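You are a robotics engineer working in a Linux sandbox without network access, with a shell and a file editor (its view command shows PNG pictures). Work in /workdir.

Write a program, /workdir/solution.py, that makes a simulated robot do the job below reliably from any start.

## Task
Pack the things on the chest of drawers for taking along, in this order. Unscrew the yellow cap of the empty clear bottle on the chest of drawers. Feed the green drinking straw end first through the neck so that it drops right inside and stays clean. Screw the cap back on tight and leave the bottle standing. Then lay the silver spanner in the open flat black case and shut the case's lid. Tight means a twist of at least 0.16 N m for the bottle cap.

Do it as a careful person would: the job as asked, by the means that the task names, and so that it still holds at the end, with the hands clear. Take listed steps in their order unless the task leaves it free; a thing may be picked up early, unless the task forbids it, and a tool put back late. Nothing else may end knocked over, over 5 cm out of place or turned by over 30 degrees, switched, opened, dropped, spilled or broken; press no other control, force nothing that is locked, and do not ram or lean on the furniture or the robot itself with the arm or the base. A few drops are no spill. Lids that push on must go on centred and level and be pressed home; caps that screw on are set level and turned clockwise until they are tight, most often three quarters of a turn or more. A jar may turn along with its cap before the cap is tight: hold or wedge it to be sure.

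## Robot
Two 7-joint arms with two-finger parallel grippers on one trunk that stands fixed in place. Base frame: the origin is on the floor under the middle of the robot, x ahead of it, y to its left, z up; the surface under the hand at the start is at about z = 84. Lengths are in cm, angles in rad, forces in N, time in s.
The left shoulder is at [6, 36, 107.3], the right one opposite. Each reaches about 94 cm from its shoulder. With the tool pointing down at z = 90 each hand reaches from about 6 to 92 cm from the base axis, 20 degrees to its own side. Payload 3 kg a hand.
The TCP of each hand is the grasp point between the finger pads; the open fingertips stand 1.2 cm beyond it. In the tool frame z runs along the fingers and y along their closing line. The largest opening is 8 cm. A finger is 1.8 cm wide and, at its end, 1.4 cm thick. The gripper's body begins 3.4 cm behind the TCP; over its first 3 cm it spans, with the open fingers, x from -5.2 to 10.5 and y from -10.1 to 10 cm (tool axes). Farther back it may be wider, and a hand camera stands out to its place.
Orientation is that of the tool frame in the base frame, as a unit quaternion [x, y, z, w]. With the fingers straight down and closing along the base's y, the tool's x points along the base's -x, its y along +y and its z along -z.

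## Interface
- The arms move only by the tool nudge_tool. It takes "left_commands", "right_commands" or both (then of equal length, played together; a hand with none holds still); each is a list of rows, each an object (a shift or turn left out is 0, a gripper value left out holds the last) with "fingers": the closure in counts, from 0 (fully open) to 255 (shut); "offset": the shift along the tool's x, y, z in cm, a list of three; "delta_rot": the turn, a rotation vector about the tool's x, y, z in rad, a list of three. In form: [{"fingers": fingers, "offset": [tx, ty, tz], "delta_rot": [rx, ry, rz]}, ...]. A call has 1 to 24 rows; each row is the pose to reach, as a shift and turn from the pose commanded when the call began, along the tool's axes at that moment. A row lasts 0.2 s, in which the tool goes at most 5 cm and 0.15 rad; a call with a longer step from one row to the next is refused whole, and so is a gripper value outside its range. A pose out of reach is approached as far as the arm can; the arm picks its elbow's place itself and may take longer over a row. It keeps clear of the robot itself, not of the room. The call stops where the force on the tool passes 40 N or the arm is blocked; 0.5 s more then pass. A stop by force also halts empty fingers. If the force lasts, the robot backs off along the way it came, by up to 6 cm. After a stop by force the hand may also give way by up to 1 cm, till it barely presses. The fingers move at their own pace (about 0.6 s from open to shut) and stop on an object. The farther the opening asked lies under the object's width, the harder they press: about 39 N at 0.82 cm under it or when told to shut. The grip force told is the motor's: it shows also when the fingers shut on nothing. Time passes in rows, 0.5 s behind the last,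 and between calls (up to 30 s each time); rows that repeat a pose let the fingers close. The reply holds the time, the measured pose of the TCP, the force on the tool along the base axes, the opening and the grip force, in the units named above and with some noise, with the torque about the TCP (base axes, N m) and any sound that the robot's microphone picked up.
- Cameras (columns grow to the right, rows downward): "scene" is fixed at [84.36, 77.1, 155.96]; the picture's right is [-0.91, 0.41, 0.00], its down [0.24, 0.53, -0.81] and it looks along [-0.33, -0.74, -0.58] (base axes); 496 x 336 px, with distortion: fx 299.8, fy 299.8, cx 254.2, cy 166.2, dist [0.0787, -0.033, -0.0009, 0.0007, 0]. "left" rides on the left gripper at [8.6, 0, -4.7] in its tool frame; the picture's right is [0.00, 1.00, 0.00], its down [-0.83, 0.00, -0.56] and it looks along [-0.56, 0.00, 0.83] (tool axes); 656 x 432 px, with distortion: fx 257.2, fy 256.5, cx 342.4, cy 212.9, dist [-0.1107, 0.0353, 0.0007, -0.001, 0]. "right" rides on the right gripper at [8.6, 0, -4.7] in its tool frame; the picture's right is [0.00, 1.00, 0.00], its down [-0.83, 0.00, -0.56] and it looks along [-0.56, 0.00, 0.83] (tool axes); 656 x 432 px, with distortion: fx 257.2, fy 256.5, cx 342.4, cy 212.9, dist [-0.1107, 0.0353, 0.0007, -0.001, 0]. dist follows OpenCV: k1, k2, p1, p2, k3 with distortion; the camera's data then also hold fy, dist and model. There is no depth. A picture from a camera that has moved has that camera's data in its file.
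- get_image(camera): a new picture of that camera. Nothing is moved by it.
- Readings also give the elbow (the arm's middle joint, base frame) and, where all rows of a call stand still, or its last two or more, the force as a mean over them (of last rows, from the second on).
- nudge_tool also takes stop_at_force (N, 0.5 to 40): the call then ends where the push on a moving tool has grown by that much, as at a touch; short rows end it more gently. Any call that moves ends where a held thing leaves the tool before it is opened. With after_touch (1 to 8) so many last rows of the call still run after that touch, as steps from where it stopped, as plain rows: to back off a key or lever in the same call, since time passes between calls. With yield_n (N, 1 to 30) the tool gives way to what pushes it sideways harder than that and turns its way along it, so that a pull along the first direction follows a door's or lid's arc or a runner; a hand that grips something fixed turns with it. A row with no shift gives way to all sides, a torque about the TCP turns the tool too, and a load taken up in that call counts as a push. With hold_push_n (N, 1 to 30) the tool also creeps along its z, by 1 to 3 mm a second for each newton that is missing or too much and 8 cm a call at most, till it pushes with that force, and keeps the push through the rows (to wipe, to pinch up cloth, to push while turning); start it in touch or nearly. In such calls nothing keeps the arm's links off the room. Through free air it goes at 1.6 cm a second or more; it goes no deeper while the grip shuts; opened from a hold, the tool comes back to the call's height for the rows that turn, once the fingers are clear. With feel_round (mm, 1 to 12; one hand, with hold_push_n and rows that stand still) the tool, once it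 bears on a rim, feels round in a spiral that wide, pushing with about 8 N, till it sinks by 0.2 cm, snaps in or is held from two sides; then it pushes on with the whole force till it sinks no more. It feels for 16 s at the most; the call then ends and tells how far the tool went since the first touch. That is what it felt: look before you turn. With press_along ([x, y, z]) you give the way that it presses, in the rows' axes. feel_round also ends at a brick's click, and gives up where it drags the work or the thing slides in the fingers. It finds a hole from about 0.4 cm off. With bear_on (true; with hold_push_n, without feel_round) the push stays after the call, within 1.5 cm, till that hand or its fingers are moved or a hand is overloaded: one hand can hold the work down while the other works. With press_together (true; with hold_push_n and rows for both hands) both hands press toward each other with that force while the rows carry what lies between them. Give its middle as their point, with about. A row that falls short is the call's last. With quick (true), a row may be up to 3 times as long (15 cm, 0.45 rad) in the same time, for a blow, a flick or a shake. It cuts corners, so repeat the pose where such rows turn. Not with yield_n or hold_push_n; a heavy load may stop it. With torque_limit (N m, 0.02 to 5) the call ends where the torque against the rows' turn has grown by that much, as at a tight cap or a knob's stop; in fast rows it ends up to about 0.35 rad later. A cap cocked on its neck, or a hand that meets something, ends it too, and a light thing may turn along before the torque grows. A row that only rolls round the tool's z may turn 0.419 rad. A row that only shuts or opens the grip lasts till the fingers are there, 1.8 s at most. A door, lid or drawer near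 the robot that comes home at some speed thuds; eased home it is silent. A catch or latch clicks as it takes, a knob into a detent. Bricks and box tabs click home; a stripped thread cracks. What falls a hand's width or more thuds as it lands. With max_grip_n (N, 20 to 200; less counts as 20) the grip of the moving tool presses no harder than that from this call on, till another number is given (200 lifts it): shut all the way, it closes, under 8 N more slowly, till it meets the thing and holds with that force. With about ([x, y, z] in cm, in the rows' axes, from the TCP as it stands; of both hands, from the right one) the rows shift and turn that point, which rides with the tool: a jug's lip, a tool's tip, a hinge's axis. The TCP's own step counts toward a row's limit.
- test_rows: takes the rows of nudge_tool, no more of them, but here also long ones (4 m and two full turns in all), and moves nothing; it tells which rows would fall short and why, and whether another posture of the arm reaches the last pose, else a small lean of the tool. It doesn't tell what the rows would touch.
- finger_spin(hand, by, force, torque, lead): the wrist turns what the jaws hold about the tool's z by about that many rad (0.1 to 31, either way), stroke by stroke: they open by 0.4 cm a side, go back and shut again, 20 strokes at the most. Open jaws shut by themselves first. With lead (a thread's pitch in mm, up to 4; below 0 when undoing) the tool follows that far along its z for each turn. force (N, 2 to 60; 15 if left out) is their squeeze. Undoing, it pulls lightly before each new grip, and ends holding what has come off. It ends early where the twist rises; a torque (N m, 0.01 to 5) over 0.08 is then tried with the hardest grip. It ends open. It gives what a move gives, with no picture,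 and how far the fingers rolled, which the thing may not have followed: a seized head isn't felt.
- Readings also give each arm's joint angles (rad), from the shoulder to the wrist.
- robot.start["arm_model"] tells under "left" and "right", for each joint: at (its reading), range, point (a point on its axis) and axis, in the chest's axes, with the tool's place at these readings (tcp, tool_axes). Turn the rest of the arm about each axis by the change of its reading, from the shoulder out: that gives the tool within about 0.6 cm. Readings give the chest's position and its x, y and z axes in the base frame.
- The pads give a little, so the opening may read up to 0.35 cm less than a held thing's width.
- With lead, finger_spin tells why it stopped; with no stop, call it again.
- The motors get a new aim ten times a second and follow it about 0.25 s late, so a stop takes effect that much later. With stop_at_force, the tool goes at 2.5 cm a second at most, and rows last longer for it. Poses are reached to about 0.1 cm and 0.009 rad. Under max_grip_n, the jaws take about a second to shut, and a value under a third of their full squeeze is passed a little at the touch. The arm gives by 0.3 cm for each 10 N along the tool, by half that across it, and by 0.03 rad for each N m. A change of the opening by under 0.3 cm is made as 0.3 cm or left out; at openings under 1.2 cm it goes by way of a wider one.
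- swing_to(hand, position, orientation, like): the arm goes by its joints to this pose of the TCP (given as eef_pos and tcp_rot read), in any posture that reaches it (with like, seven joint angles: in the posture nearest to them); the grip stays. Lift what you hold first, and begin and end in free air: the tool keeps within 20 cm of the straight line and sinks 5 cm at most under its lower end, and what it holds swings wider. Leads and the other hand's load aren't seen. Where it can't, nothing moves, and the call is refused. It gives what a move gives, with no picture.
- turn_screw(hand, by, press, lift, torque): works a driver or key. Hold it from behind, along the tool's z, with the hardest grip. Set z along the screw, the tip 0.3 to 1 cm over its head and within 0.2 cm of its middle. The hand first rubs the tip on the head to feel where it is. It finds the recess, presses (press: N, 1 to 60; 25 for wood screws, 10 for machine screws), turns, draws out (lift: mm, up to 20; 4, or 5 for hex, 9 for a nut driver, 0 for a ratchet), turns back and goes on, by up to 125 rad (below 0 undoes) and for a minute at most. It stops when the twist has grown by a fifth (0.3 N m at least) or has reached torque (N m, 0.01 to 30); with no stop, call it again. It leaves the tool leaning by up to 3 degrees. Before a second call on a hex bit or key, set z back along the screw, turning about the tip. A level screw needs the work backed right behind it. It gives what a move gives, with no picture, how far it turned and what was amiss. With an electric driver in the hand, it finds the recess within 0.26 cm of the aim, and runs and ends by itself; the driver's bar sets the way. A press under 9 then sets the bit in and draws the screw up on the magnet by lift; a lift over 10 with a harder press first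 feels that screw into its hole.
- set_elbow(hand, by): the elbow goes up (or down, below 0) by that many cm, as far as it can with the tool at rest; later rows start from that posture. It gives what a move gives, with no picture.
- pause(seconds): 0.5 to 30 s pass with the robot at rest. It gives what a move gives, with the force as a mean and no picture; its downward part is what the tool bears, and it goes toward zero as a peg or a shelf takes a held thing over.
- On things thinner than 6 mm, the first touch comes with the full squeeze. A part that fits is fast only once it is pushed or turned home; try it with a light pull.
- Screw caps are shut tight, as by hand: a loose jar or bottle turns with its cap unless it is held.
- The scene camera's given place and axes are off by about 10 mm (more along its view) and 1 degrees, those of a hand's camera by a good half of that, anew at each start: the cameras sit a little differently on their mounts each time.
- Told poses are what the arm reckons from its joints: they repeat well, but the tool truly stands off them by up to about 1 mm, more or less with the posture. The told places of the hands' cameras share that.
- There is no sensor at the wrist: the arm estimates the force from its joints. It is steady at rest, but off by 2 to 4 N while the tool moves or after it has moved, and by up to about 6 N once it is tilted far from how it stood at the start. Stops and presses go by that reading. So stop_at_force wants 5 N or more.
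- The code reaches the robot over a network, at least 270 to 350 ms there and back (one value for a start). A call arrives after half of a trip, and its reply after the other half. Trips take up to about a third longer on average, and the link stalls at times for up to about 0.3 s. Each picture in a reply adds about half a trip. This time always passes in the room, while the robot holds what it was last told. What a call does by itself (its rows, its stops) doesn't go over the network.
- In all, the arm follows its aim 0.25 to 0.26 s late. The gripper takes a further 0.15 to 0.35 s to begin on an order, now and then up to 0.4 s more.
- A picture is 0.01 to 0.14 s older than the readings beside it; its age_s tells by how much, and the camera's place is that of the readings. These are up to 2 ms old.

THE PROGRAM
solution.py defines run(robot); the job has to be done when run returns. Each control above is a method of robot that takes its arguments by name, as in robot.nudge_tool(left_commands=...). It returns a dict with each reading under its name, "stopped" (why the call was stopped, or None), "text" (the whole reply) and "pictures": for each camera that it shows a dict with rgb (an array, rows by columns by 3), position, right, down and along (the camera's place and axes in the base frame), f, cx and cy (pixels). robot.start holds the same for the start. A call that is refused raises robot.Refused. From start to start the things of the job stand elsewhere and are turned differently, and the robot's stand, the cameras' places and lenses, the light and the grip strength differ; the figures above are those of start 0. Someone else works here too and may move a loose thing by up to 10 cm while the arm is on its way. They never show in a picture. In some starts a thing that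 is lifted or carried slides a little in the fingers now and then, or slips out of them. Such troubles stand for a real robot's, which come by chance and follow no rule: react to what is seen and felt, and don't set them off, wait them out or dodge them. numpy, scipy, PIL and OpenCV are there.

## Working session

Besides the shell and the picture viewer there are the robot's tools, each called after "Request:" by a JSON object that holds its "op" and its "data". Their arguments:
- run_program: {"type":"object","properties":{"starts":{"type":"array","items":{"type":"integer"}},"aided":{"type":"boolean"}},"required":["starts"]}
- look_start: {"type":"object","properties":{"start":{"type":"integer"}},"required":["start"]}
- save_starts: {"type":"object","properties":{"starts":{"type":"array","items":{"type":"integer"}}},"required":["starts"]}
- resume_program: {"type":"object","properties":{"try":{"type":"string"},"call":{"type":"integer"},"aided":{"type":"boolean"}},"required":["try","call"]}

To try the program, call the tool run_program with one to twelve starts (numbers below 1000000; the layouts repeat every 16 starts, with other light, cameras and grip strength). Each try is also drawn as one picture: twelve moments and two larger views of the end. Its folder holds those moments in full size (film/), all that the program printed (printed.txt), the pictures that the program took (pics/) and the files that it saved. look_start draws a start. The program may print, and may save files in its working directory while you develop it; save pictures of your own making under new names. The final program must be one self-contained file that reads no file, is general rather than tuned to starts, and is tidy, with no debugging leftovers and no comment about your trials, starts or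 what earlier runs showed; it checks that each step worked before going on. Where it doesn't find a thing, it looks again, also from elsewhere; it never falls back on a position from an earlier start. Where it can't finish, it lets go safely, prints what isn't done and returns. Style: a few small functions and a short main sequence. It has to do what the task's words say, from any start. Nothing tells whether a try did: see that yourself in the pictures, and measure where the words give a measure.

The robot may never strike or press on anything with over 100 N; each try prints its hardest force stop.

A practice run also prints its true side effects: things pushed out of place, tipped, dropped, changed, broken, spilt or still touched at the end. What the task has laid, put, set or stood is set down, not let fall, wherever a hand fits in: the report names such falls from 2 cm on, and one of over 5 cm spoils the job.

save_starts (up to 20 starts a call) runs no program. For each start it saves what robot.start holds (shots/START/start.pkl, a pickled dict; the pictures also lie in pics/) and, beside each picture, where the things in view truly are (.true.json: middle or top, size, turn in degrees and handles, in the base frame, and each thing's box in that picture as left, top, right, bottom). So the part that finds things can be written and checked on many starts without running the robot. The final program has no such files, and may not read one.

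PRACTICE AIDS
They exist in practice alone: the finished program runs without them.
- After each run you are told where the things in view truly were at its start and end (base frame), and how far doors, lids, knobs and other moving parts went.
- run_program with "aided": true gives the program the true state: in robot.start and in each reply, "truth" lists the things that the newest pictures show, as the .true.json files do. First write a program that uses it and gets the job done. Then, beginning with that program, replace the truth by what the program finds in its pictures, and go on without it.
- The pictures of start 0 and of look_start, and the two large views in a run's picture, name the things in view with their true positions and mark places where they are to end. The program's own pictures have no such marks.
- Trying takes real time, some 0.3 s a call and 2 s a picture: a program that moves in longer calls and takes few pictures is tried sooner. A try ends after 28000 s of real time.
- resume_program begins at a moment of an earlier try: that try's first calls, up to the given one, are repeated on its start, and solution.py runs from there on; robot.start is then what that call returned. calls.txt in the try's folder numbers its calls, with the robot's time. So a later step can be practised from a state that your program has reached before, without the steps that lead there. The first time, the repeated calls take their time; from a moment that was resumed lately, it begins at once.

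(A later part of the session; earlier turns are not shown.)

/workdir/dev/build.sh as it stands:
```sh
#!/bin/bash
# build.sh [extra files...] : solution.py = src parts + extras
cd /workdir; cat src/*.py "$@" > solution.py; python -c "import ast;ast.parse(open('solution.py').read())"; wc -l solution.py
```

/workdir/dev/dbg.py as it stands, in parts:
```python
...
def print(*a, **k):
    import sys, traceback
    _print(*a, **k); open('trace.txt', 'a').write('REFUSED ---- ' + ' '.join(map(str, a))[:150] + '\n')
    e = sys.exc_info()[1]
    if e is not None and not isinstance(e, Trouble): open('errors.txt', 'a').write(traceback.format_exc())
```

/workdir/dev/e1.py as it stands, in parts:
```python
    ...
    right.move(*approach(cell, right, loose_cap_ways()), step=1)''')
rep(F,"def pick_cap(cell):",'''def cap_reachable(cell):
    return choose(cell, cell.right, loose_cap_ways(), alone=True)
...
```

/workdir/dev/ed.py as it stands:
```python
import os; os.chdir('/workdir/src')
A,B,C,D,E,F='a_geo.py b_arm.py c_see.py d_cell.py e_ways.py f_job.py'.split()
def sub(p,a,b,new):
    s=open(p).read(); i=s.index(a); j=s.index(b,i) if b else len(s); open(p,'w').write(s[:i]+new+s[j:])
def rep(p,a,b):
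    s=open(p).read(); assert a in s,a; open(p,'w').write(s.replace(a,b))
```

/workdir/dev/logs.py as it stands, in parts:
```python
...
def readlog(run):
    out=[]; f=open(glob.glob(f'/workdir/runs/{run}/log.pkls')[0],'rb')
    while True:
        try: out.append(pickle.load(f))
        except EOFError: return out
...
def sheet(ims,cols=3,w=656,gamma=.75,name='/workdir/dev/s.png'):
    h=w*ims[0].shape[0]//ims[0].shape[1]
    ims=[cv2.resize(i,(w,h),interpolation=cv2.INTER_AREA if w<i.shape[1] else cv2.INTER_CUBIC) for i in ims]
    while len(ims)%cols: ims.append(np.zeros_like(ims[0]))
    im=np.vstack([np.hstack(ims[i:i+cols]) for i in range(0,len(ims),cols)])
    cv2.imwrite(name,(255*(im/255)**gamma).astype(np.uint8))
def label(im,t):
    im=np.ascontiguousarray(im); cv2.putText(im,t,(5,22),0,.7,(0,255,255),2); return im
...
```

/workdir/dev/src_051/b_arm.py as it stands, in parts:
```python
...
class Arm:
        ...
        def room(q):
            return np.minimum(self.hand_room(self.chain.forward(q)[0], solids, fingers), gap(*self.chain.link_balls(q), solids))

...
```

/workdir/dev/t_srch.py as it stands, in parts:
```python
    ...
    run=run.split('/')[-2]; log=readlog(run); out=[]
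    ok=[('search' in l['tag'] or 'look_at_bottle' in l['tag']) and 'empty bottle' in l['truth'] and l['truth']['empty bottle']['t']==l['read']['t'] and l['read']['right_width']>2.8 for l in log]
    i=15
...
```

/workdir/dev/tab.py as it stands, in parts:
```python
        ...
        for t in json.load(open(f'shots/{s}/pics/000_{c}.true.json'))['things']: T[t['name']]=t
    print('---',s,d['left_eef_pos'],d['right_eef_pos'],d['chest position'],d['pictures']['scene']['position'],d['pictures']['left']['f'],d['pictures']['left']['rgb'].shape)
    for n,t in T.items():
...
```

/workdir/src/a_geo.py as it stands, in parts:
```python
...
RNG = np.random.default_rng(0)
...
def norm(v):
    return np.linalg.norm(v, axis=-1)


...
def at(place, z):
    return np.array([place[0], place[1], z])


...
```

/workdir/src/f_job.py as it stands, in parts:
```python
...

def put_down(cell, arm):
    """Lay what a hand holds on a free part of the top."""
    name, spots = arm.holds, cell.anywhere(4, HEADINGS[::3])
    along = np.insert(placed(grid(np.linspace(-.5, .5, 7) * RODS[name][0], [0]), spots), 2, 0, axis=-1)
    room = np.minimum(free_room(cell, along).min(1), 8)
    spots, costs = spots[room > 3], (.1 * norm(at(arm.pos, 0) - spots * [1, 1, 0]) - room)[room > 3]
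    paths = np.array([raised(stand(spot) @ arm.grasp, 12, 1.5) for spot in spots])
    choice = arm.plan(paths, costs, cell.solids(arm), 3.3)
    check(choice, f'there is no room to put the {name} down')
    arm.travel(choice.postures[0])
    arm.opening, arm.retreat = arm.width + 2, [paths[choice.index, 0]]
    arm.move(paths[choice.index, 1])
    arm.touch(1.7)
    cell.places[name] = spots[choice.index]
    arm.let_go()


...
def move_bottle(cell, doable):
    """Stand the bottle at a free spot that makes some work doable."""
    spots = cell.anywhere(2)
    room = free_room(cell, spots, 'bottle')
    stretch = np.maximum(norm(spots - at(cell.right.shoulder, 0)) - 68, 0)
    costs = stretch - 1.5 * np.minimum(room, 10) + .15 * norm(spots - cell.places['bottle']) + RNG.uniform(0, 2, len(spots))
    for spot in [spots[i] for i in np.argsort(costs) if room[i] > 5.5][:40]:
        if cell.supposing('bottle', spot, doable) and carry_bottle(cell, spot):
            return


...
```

Request:
{"op": "run_program", "data": {"starts": [0,4,5,9,12,15], "aided": true}}

```text
start 0: the program ran to its end; ended at 572 s after 254 calls; force stops 0; side effects: none; picture: runs/057_start0/film.png
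truly, at the start (base frame, cm): empty bottle middle [65.0, 5.4, 95.2], turned 145.0 degrees; drinking straw middle [74.0, 24.5, 84.3], turned 135.0 degrees; spare bottle top [65.0, 5.4, 84.4], turned 145.0 degrees; spanner middle [58.5, 18.2, 84.3], turned 62.0 degrees; tool case top [56.5, -10.4, 84.4], turned -119.0 degrees; tool case lid middle [65.6, -15.4, 92.8], turned to 115.0 degrees (shut 0.0, open 115.0); bottle cap middle [65.0, 5.4, 106.0], turned 145.0 degrees
truly, at the end (base frame, cm): empty bottle middle [65.1, 5.8, 95.2], turned 141.0 degrees; drinking straw middle [64.9, 5.5, 95.1], turned 171.0 degrees; spare bottle top [65.1, 5.8, 84.4], turned 141.0 degrees; tool case top [56.4, -10.4, 84.4], turned -119.0 degrees; tool case lid middle [56.3, -10.3, 88.6], turned to -0.0 degrees (shut 0.0, open 115.0); tool case middle [56.4, -10.4, 85.7], turned -119.0 degrees; bottle cap middle [65.1, 5.8, 106.0], turned -97.0 degrees; top chest drawer middle [70.3, 14.5, 71.4], slid to 0.0 (shut 0.0, open 34.3); desk fan plug middle [95.3, -1.9, 104.0], turned -135.0 degrees
truly, parts that move: tool case lid turns from 0 (shut) to 115 (open) degrees: 115 at the start, -0 to 115 on the way, -0 at the end; desk fan vanes turns from 0 (shut) to 180 (open) degrees: 0 at the start, 0 to 0 on the way, 0 at the end; top chest drawer slides from 0 (shut) to 343 (open) mm: 0 at the start, 0 to 0 on the way, 0 at the end; desk fan speed dial turns from 0 (shut) to 120 (open) degrees: 0 at the start, 0 to 0 on the way, 0 at the end; second chest drawer slides from 0 (shut) to 343 (open) mm: 0 at the start, 0 to 0 on the way, 0 at the end
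INJECT drop cap [ 49.07   1.29 123.61]
screw_cap_on: the cap has slipped out of the hand
screw_cap_on: the cap does not go over the neck
Done.

start 4: the program ran to its end; ended at 809 s after 330 calls; force stops 0; side effects: none; picture: runs/057_start4/film.png
truly, at the start (base frame, cm): empty bottle middle [69.3, 3.0, 95.2], turned 24.0 degrees; drinking straw middle [77.6, 21.0, 84.3], turned 135.0 degrees; spare bottle top [69.3, 3.0, 84.4], turned 24.0 degrees; spanner middle [55.2, -2.3, 84.3], turned 41.0 degrees; tool case top [65.5, -15.2, 84.4], turned -55.0 degrees; tool case lid middle [74.0, -9.2, 92.8], turned to 115.0 degrees (shut 0.0, open 115.0); bottle cap middle [69.3, 3.0, 106.0], turned 24.0 degrees
truly, at the end (base frame, cm): empty bottle middle [68.9, 3.2, 95.2], turned 30.0 degrees; drinking straw middle [68.6, 3.2, 95.1], turned 179.0 degrees; spare bottle top [68.9, 3.2, 84.4], turned 30.0 degrees; tool case lid middle [65.2, -15.5, 88.6], turned to -0.0 degrees (shut 0.0, open 115.0); tool case middle [65.3, -15.4, 85.7], turned -55.0 degrees; bottle cap middle [68.9, 3.2, 106.0], turned 52.0 degrees; desk fan plug middle [98.8, -5.5, 104.0], turned -135.0 degrees
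truly, parts that move: tool case lid turns from 0 (shut) to 115 (open) degrees: 115 at the start, -0 to 115 on the way, -0 at the end; desk fan vanes turns from 0 (shut) to 180 (open) degrees: 0 at the start, 0 to 0 on the way, 0 at the end; top chest drawer slides from 0 (shut) to 343 (open) mm: 0 at the start, 0 to 0 on the way, 0 at the end; desk fan speed dial turns from 0 (shut) to 120 (open) degrees: 0 at the start, 0 to 0 on the way, 0 at the end; second chest drawer slides from 0 (shut) to 343 (open) mm: 0 at the start, 0 to 0 on the way, 0 at the end
INJECT on neck
screw_cap_on: the cap has slipped out of the hand
screw_cap_on: the cap does not go over the neck
screw_cap_on: the cap does not go over the neck
Done.

start 5: the program ran to its end; ended at 334 s after 167 calls; force stops 0; side effects: spare bottle/cap was dropped, not set down; picture: runs/057_start5/film.png
truly, at the start (base frame, cm): empty bottle middle [70.6, 0.2, 95.2], turned 111.0 degrees; drinking straw middle [74.0, 24.5, 84.3], turned 135.0 degrees; spare bottle top [70.6, 0.2, 84.4], turned 111.0 degrees; spanner middle [54.9, 4.3, 84.3], turned 67.0 degrees; tool case top [60.0, -18.6, 84.4], turned 16.0 degrees; tool case lid middle [57.1, -8.7, 92.8], turned to 115.0 degrees (shut 0.0, open 115.0); bottle cap middle [70.6, 0.2, 106.0], turned 111.0 degrees
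truly, at the end (base frame, cm): empty bottle middle [70.7, 0.3, 95.2], turned 112.0 degrees; drinking straw middle [70.8, 0.2, 95.1], turned -172.0 degrees; spare bottle top [70.7, 0.3, 84.4], turned 112.0 degrees; spanner middle [54.9, 4.3, 84.3], turned 67.0 degrees; tool case top [60.0, -18.6, 84.4], turned 16.0 degrees; tool case lid middle [57.1, -8.7, 92.8], turned to 115.0 degrees (shut 0.0, open 115.0)
truly, parts that move: tool case lid turns from 0 (shut) to 115 (open) degrees: 115 at the start, 115 to 115 on the way, 115 at the end; desk fan vanes turns from 0 (shut) to 180 (open) degrees: 0 at the start, 0 to 0 on the way, 0 at the end; top chest drawer slides from 0 (shut) to 343 (open) mm: 0 at the start, 0 to 0 on the way, 0 at the end; desk fan speed dial turns from 0 (shut) to 120 (open) degrees: 0 at the start, 0 to 0 on the way, 0 at the end; second chest drawer slides from 0 (shut) to 343 (open) mm: 0 at the start, 0 to 0 on the way, 0 at the end
INJECT drop cap [ 62.5   -6.23 120.86]
screw_cap_on: the cap has slipped out of the hand
screw_cap_on: no hand can get at the cap
screw_cap_on: no hand can get at the cap
screw_cap_on: no hand can get at the cap
screw_cap_on: no hand can get at the cap
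screw_cap_on: no hand can get at the cap
screw_cap_on: no hand can get at the cap
screw_cap_on: no hand can get at the cap
Not done: screw_cap_on, put_bottle_back, lay_spanner, put_case_back, lower_lid, latch_lid, put_case_back, put_bottle_back

start 9: the program ran to its end; ended at 557 s after 243 calls; force stops 0; side effects: none; picture: runs/057_start9/film.png
truly, at the start (base frame, cm): empty bottle middle [74.0, -1.5, 95.2], turned -146.0 degrees; drinking straw middle [77.6, 21.0, 84.3], turned 135.0 degrees; spare bottle top [74.0, -1.5, 84.4], turned -146.0 degrees; spanner middle [56.8, -9.6, 84.3], turned -129.0 degrees; tool case top [67.0, -17.5, 84.4], turned -140.0 degrees; tool case lid middle [73.7, -25.4, 92.8], turned to 115.0 degrees (shut 0.0, open 115.0); bottle cap middle [74.0, -1.5, 106.0], turned -146.0 degrees
truly, at the end (base frame, cm): empty bottle middle [74.0, -1.3, 95.2], turned -148.0 degrees; drinking straw middle [74.2, -1.5, 95.1], turned 169.0 degrees; spare bottle top [74.0, -1.3, 84.4], turned -148.0 degrees; spanner middle [66.0, -16.1, 84.7], turned -137.0 degrees; tool case top [67.3, -17.1, 84.4], turned -138.0 degrees; tool case lid middle [67.2, -17.0, 88.6], turned to -0.0 degrees (shut 0.0, open 115.0); tool case middle [67.3, -17.1, 85.7], turned -138.0 degrees; bottle cap middle [74.0, -1.3, 106.0], turned 170.0 degrees; desk fan plug middle [98.8, -5.5, 104.0], turned -135.0 degrees; top chest drawer middle [73.9, 11.0, 71.4], slid to 0.0 (shut 0.0, open 34.3); desk fan cord middle [101.4, 0.9, 87.8]
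truly, parts that move: tool case lid turns from 0 (shut) to 115 (open) degrees: 115 at the start, -0 to 115 on the way, -0 at the end; desk fan vanes turns from 0 (shut) to 180 (open) degrees: 0 at the start, 0 to 0 on the way, 0 at the end; top chest drawer slides from 0 (shut) to 343 (open) mm: 0 at the start, 0 to 0 on the way, 0 at the end; desk fan speed dial turns from 0 (shut) to 120 (open) degrees: 0 at the start, 0 to 0 on the way, 0 at the end; second chest drawer slides from 0 (shut) to 343 (open) mm: 0 at the start, 0 to 0 on the way, 0 at the end
INJECT on neck
feed_straw: the cap has slipped out of the hand
Done.

start 12: the program ran to its end; ended at 460 s after 227 calls; force stops 0; side effects: none; picture: runs/057_start12/film.png
truly, at the start (base frame, cm): empty bottle middle [73.4, -1.7, 95.2], turned -28.0 degrees; drinking straw middle [81.1, 17.5, 84.3], turned 135.0 degrees; spare bottle top [73.4, -1.7, 84.4], turned -28.0 degrees; spanner middle [55.4, -6.2, 84.3], turned 14.0 degrees; tool case top [65.8, -14.8, 84.4], turned -135.0 degrees; tool case lid middle [73.1, -22.2, 92.8], turned to 115.0 degrees (shut 0.0, open 115.0); bottle cap middle [73.4, -1.7, 106.0], turned -28.0 degrees
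truly, at the end (base frame, cm): empty bottle middle [62.5, 2.1, 95.2], turned -32.0 degrees; drinking straw middle [62.7, 1.9, 95.1], turned 131.0 degrees; spare bottle top [62.5, 2.1, 84.4], turned -32.0 degrees; spanner middle [55.4, -6.2, 84.3], turned 14.0 degrees; tool case top [65.8, -14.8, 84.4], turned -135.0 degrees; tool case lid middle [73.1, -22.2, 92.8], turned to 115.0 degrees (shut 0.0, open 115.0)
truly, parts that move: tool case lid turns from 0 (shut) to 115 (open) degrees: 115 at the start, 115 to 115 on the way, 115 at the end; desk fan vanes turns from 0 (shut) to 180 (open) degrees: 0 at the start, 0 to 0 on the way, 0 at the end; top chest drawer slides from 0 (shut) to 343 (open) mm: 0 at the start, 0 to 0 on the way, 0 at the end; desk fan speed dial turns from 0 (shut) to 120 (open) degrees: 0 at the start, 0 to 0 on the way, 0 at the end; second chest drawer slides from 0 (shut) to 343 (open) mm: 0 at the start, 0 to 0 on the way, 0 at the end
INJECT drop cap [ 69.72 -11.1  120.72]
screw_cap_on: the cap has slipped out of the hand
screw_cap_on: the cap lay on its side
screw_cap_on: the cap lay on its side
screw_cap_on: no hand can get at the cap
screw_cap_on: no hand can get at the cap
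screw_cap_on: no hand can get at the cap
screw_cap_on: no hand can get at the cap
screw_cap_on: no hand can get at the cap
Not done: screw_cap_on, put_bottle_back, lay_spanner, put_case_back, lower_lid, latch_lid, put_case_back, put_bottle_back

start 15: the program ran to its end; ended at 495 s after 240 calls; force stops 0; side effects: none; picture: runs/057_start15/film.png
truly, at the start (base frame, cm): empty bottle middle [70.4, 9.8, 95.2], turned 35.0 degrees; drinking straw middle [74.0, 24.5, 84.3], turned 135.0 degrees; spare bottle top [70.4, 9.8, 84.4], turned 35.0 degrees; spanner middle [43.6, 4.7, 84.3], turned -104.0 degrees; tool case top [57.1, -15.1, 84.4], turned 122.0 degrees; tool case lid middle [48.4, -20.6, 92.8], turned to 115.0 degrees (shut 0.0, open 115.0); bottle cap middle [70.4, 9.8, 106.0], turned 35.0 degrees; desk fan vanes middle [91.7, 26.1, 110.5], turned to 0.0 degrees (shut 0.0, open 180.0)
truly, at the end (base frame, cm): empty bottle middle [70.5, 9.7, 95.2], turned 33.0 degrees; drinking straw middle [70.7, 9.3, 95.1], turned -88.0 degrees; spare bottle top [70.5, 9.7, 84.4], turned 33.0 degrees; tool case top [57.1, -15.1, 84.4], turned 122.0 degrees; tool case lid middle [57.2, -15.1, 88.6], turned to -0.0 degrees (shut 0.0, open 115.0); tool case middle [57.1, -15.1, 85.7], turned 122.0 degrees; bottle cap middle [70.5, 9.7, 106.0], turned -100.0 degrees; desk fan plug middle [95.3, -1.9, 104.0], turned -135.0 degrees; top chest drawer middle [70.3, 14.5, 71.4], slid to 0.0 (shut 0.0, open 34.3); desk fan cord middle [97.8, 4.4, 87.8]
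truly, parts that move: tool case lid turns from 0 (shut) to 115 (open) degrees: 115 at the start, -0 to 115 on the way, -0 at the end; desk fan vanes turns from 0 (shut) to 180 (open) degrees: 0 at the start, 0 to 0 on the way, 0 at the end; top chest drawer slides from 0 (shut) to 343 (open) mm: 0 at the start, 0 to 0 on the way, 0 at the end; desk fan speed dial turns from 0 (shut) to 120 (open) degrees: 0 at the start, 0 to 0 on the way, 0 at the end; second chest drawer slides from 0 (shut) to 343 (open) mm: 0 at the start, 0 to 0 on the way, 0 at the end
INJECT drop cap [ 64.56  -6.11 122.25]
screw_cap_on: the cap has slipped out of the hand
Done.
```

```bash
cd /workdir/dev; cat > t1.py <<'EOF'
from logs import *
ims=[]
for run in ('057_start12','057_start4','057_start5'):
    log=readlog(run); last=None
    for i,l in enumerate(log):
        t=l['truth'].get('bottle cap')
        if t and i>30 and ('cap' in l['tag']) and (last is None or norm(np.subtract(t['centre'],last))>.5):
            print(run,i,l['tag'][:30],t['centre'],t['tilt'],l['places'].get('cap'),l['read']['right_eef_pos'],l['read']['right_width']); last=t['centre']
            if l['tag'].startswith('pick_cap'): ims.append(label(l['pic']['rgb'][150:400,200:480,::-1],f'{run[-3:]} {i}'))
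sheet(ims,5,280)
EOF
python t1.py; grep "seat_cap" ../runs/057_start4/trace.txt | cut -c1-200 | head -12
```

```text
057_start12 36 look<look_at_bottle<find_cap<r [62.1, -15.1, 86.0] 90 [60.7   3.46  0.01] [20.12, -49.98, 138.0] 7.96
057_start12 43 pick_cap<screw_cap_on<attempt [62.2, -15.0, 90.5] 88 None [62.27, -14.92, 90.27] 1.43
057_start12 44 look<look_at_bottle<find_cap<r [64.0, 11.2, 85.6] 90 [64.86 10.67  5.5 ] [41.03, 6.66, 117.1] 3.43
057_start12 52 pick_cap<screw_cap_on<attempt [64.0, 11.2, 90.1] 89 None [64.09, 11.46, 89.78] 3.16
057_start12 53 look<look_at_bottle<find_cap<r [69.4, 11.8, 84.7] 0 [70.52 10.7   5.5 ] [20.01, -49.98, 137.99] 5.13
057_start4 33 look_again<approach<screw_cap_ [69.4, 2.9, 112.6] 0 None [69.38, 2.88, 113.08] 3.02
057_start4 34 look_again<approach<screw_cap_ [69.2, 2.9, 110.0] 1 None [69.18, 2.9, 110.48] 3.02
057_start4 35 look<look_at_bottle<find_cap<r [69.4, 3.6, 106.5] 39 [69.24  2.91 -2.88] [19.98, -40.02, 138.04] 8.0
057_start4 42 look_again<approach<screw_cap_ [68.5, 2.2, 112.3] 24 None [69.29, 2.92, 113.03] 2.96
057_start4 43 look_again<approach<screw_cap_ [68.7, 2.3, 109.8] 25 None [69.44, 3.05, 110.46] 2.96
057_start4 44 look_again<approach<pick_cap<s [66.3, 13.4, 84.7] 180 [66.65 13.88  5.5 ] [66.66, 13.92, 97.4] 4.5
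057_start4 46 pick_cap<screw_cap_on<attempt [66.3, 13.4, 89.3] 180 None [66.27, 13.47, 89.75] 3.06
057_start4 49 look_again<approach<screw_cap_ [69.2, 3.1, 112.5] 179 None [69.06, 3.08, 113.05] 3.06
057_start4 50 look_again<approach<screw_cap_ [69.1, 3.1, 110.0] 180 None [69.03, 3.07, 110.48] 3.06
057_start4 51 look_again<approach<pick_cap<s [66.8, 13.9, 84.7] 0 [66.65 13.88  5.5 ] [66.63, 13.84, 97.35] 4.5
057_start4 53 pick_cap<screw_cap_on<attempt [66.8, 13.9, 89.3] 0 None [66.74, 13.92, 89.73] 3.02
057_start4 56 look_again<approach<screw_cap_ [69.0, 3.0, 112.6] 1 None [68.87, 3.03, 113.05] 3.01
057_start4 57 look_again<approach<screw_cap_ [68.9, 3.1, 110.0] 0 None [68.78, 3.13, 110.54] 3.01
057_start4 58 screw_cap_on<attempt [68.9, 3.2, 106.0] 0 None [68.8, 3.1, 112.96] 8.0
057_start5 33 look<look_at_bottle<find_cap<r [62.5, -33.6, 85.5] 89 [70.71  0.13 -2.35] [20.0, -39.98, 138.03] 8.0
130 t312.9 move<seat_cap<new<screw_cap_on<attempt R  [69.34, 2.94, 107.95] F[0.3, 0.5, 0.1] w2.96 g40.4 
131 t314.9 move<lift<touch<seat_cap<new<screw_cap_on<attempt R {'stop_at_force': 5} [69.4, 2.93, 107.51] F[-0.6, 1.4, 1.9] w2.96 g40.6 {'stopped': "stopped in row 6 (right hand): the force on the tool
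132 t332.3 seat_cap<new<screw_cap_on<attempt R {'hold_push_n': 6, 'feel_round': 5} [69.14, 2.1, 107.49] F[-1.1, 2.2, 4.9] w2.96 g40.5 {'the right tool went since the first touch': [-0.23, -0.84, 0.0]}
133 t333.4 move<seat_cap<new<screw_cap_on<attempt R  [69.39, 2.78, 107.71] F[-0.2, 0.0, 0.9] w2.96 g40.9 
134 t335.0 move<lift<touch<seat_cap<new<screw_cap_on<attempt R {'stop_at_force': 5} [69.39, 2.82, 107.51] F[-0.2, -0.7, 1.1] w2.96 g40.8 {'stopped': "stopped in row 4 (right hand): the force on the to
135 t352.4 seat_cap<new<screw_cap_on<attempt R {'hold_push_n': 6, 'feel_round': 5} [69.07, 2.01, 107.48] F[-0.7, 2.7, 4.1] w2.96 g40.8 {'the right tool went since the first touch': [-0.32, -0.82, -0.0
136 t353.6 move<seat_cap<new<screw_cap_on<attempt R  [69.5, 2.82, 107.63] F[-0.6, -0.2, 0.3] w2.96 g40.9 
137 t355.4 move<lift<touch<seat_cap<new<screw_cap_on<attempt R {'stop_at_force': 5} [69.49, 2.9, 107.54] F[0.5, -0.3, 0.1] w2.96 g41.2 {'stopped': "stopped in row 5 (right hand): the force on the tool
138 t372.8 seat_cap<new<screw_cap_on<attempt R {'hold_push_n': 6, 'feel_round': 5} [69.03, 2.29, 107.41] F[-1.4, 0.8, 6.2] w2.96 g40.5 {'the right tool went since the first touch': [-0.46, -0.6, -0.11
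190 t473.8 move<seat_cap<new<screw_cap_on<attempt R  [68.92, 3.21, 108.06] F[0.3, -0.1, 0.9] w3.06 g24.2 
191 t475.6 move<lift<touch<seat_cap<new<screw_cap_on<attempt R {'stop_at_force': 5} [68.9, 3.2, 107.72] F[-0.5, 1.1, 1.5] w3.06 g24.2 {'stopped': "stopped in row 5 (right hand): the force on the tool 
192 t493.0 seat_cap<new<screw_cap_on<attempt R {'hold_push_n': 6, 'feel_round': 5} [68.8, 3.73, 107.71] F[-1.7, -0.3, 6.0] w3.06 g23.8 {'the right tool went since the first touch': [-0.1, 0.54, 0.0]}
```

View /workdir/dev/s.png

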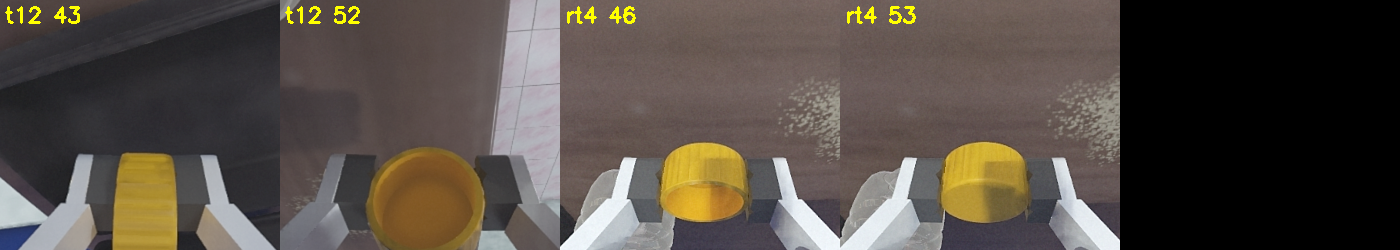

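```bash
cd /workdir/dev; cat > e1.py <<'EOF'
from ed import *
rep(F,'''def put_down(cell, arm):''','''def stretch(arm, spots):
    """How far spots lie beyond an arm's easy reach."""
    return np.maximum(norm(spots[:, :2] - arm.shoulder[:2]) - 68, 0)


def put_down(cell, arm):''')
rep(F,'''    spots, costs = spots[room > 3], (.1 * norm(at(arm.pos, 0) - spots * [1, 1, 0]) - room)[room > 3]
''','''    costs = .1 * norm(spots[:, :2] - arm.pos[:2]) + stretch(cell.right if name == 'cap' else arm, spots) - room
    spots, costs = spots[room > 3], costs[room > 3]
''')
rep(F,'''    stretch = np.maximum(norm(spots - at(cell.right.shoulder, 0)) - 68, 0)
    costs = stretch - 1.5 * np.minimum(room, 10) + .15 * norm(spots - cell.places['bottle']) + RNG.uniform(0, 2, len(spots))
    for spot in [spots[i] for i in np.argsort(costs) if room[i] > 5.5][:40]:
''','''    costs = stretch(cell.right, spots) - 1.5 * np.minimum(room, 10) + .15 * norm(spots - cell.places['bottle'])
    for spot in [spots[i] for i in np.argsort(costs + RNG.uniform(0, 2, len(spots))) if room[i] > 5.5][:40]:
''')
EOF
python e1.py; cd ..; dev/build.sh dev/dbg.py; cat dev/ends.py
```

```text
1763 solution.py
import sys, glob
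from PIL import Image, ImageDraw
runs = sorted(glob.glob('/workdir/runs/' + sys.argv[1] + '*'))
W, H = 420, 276
sheet = Image.new('RGB', (4 * W, H * ((len(runs) + 3) // 4)))
for i, r in enumerate(runs):
    im = Image.open(r + '/film.png').convert('RGB').crop((655, 600, 1265, 1000)).resize((W, H))
    im = im.point(lambda v: int(255 * (v / 255) ** .7))
    ImageDraw.Draw(im).text((4, 4), r.split('_')[-1], fill=(255, 255, 0))
    sheet.paste(im, (i % 4 * W, i // 4 * H))
sheet.save('/workdir/dev/s.png')
```

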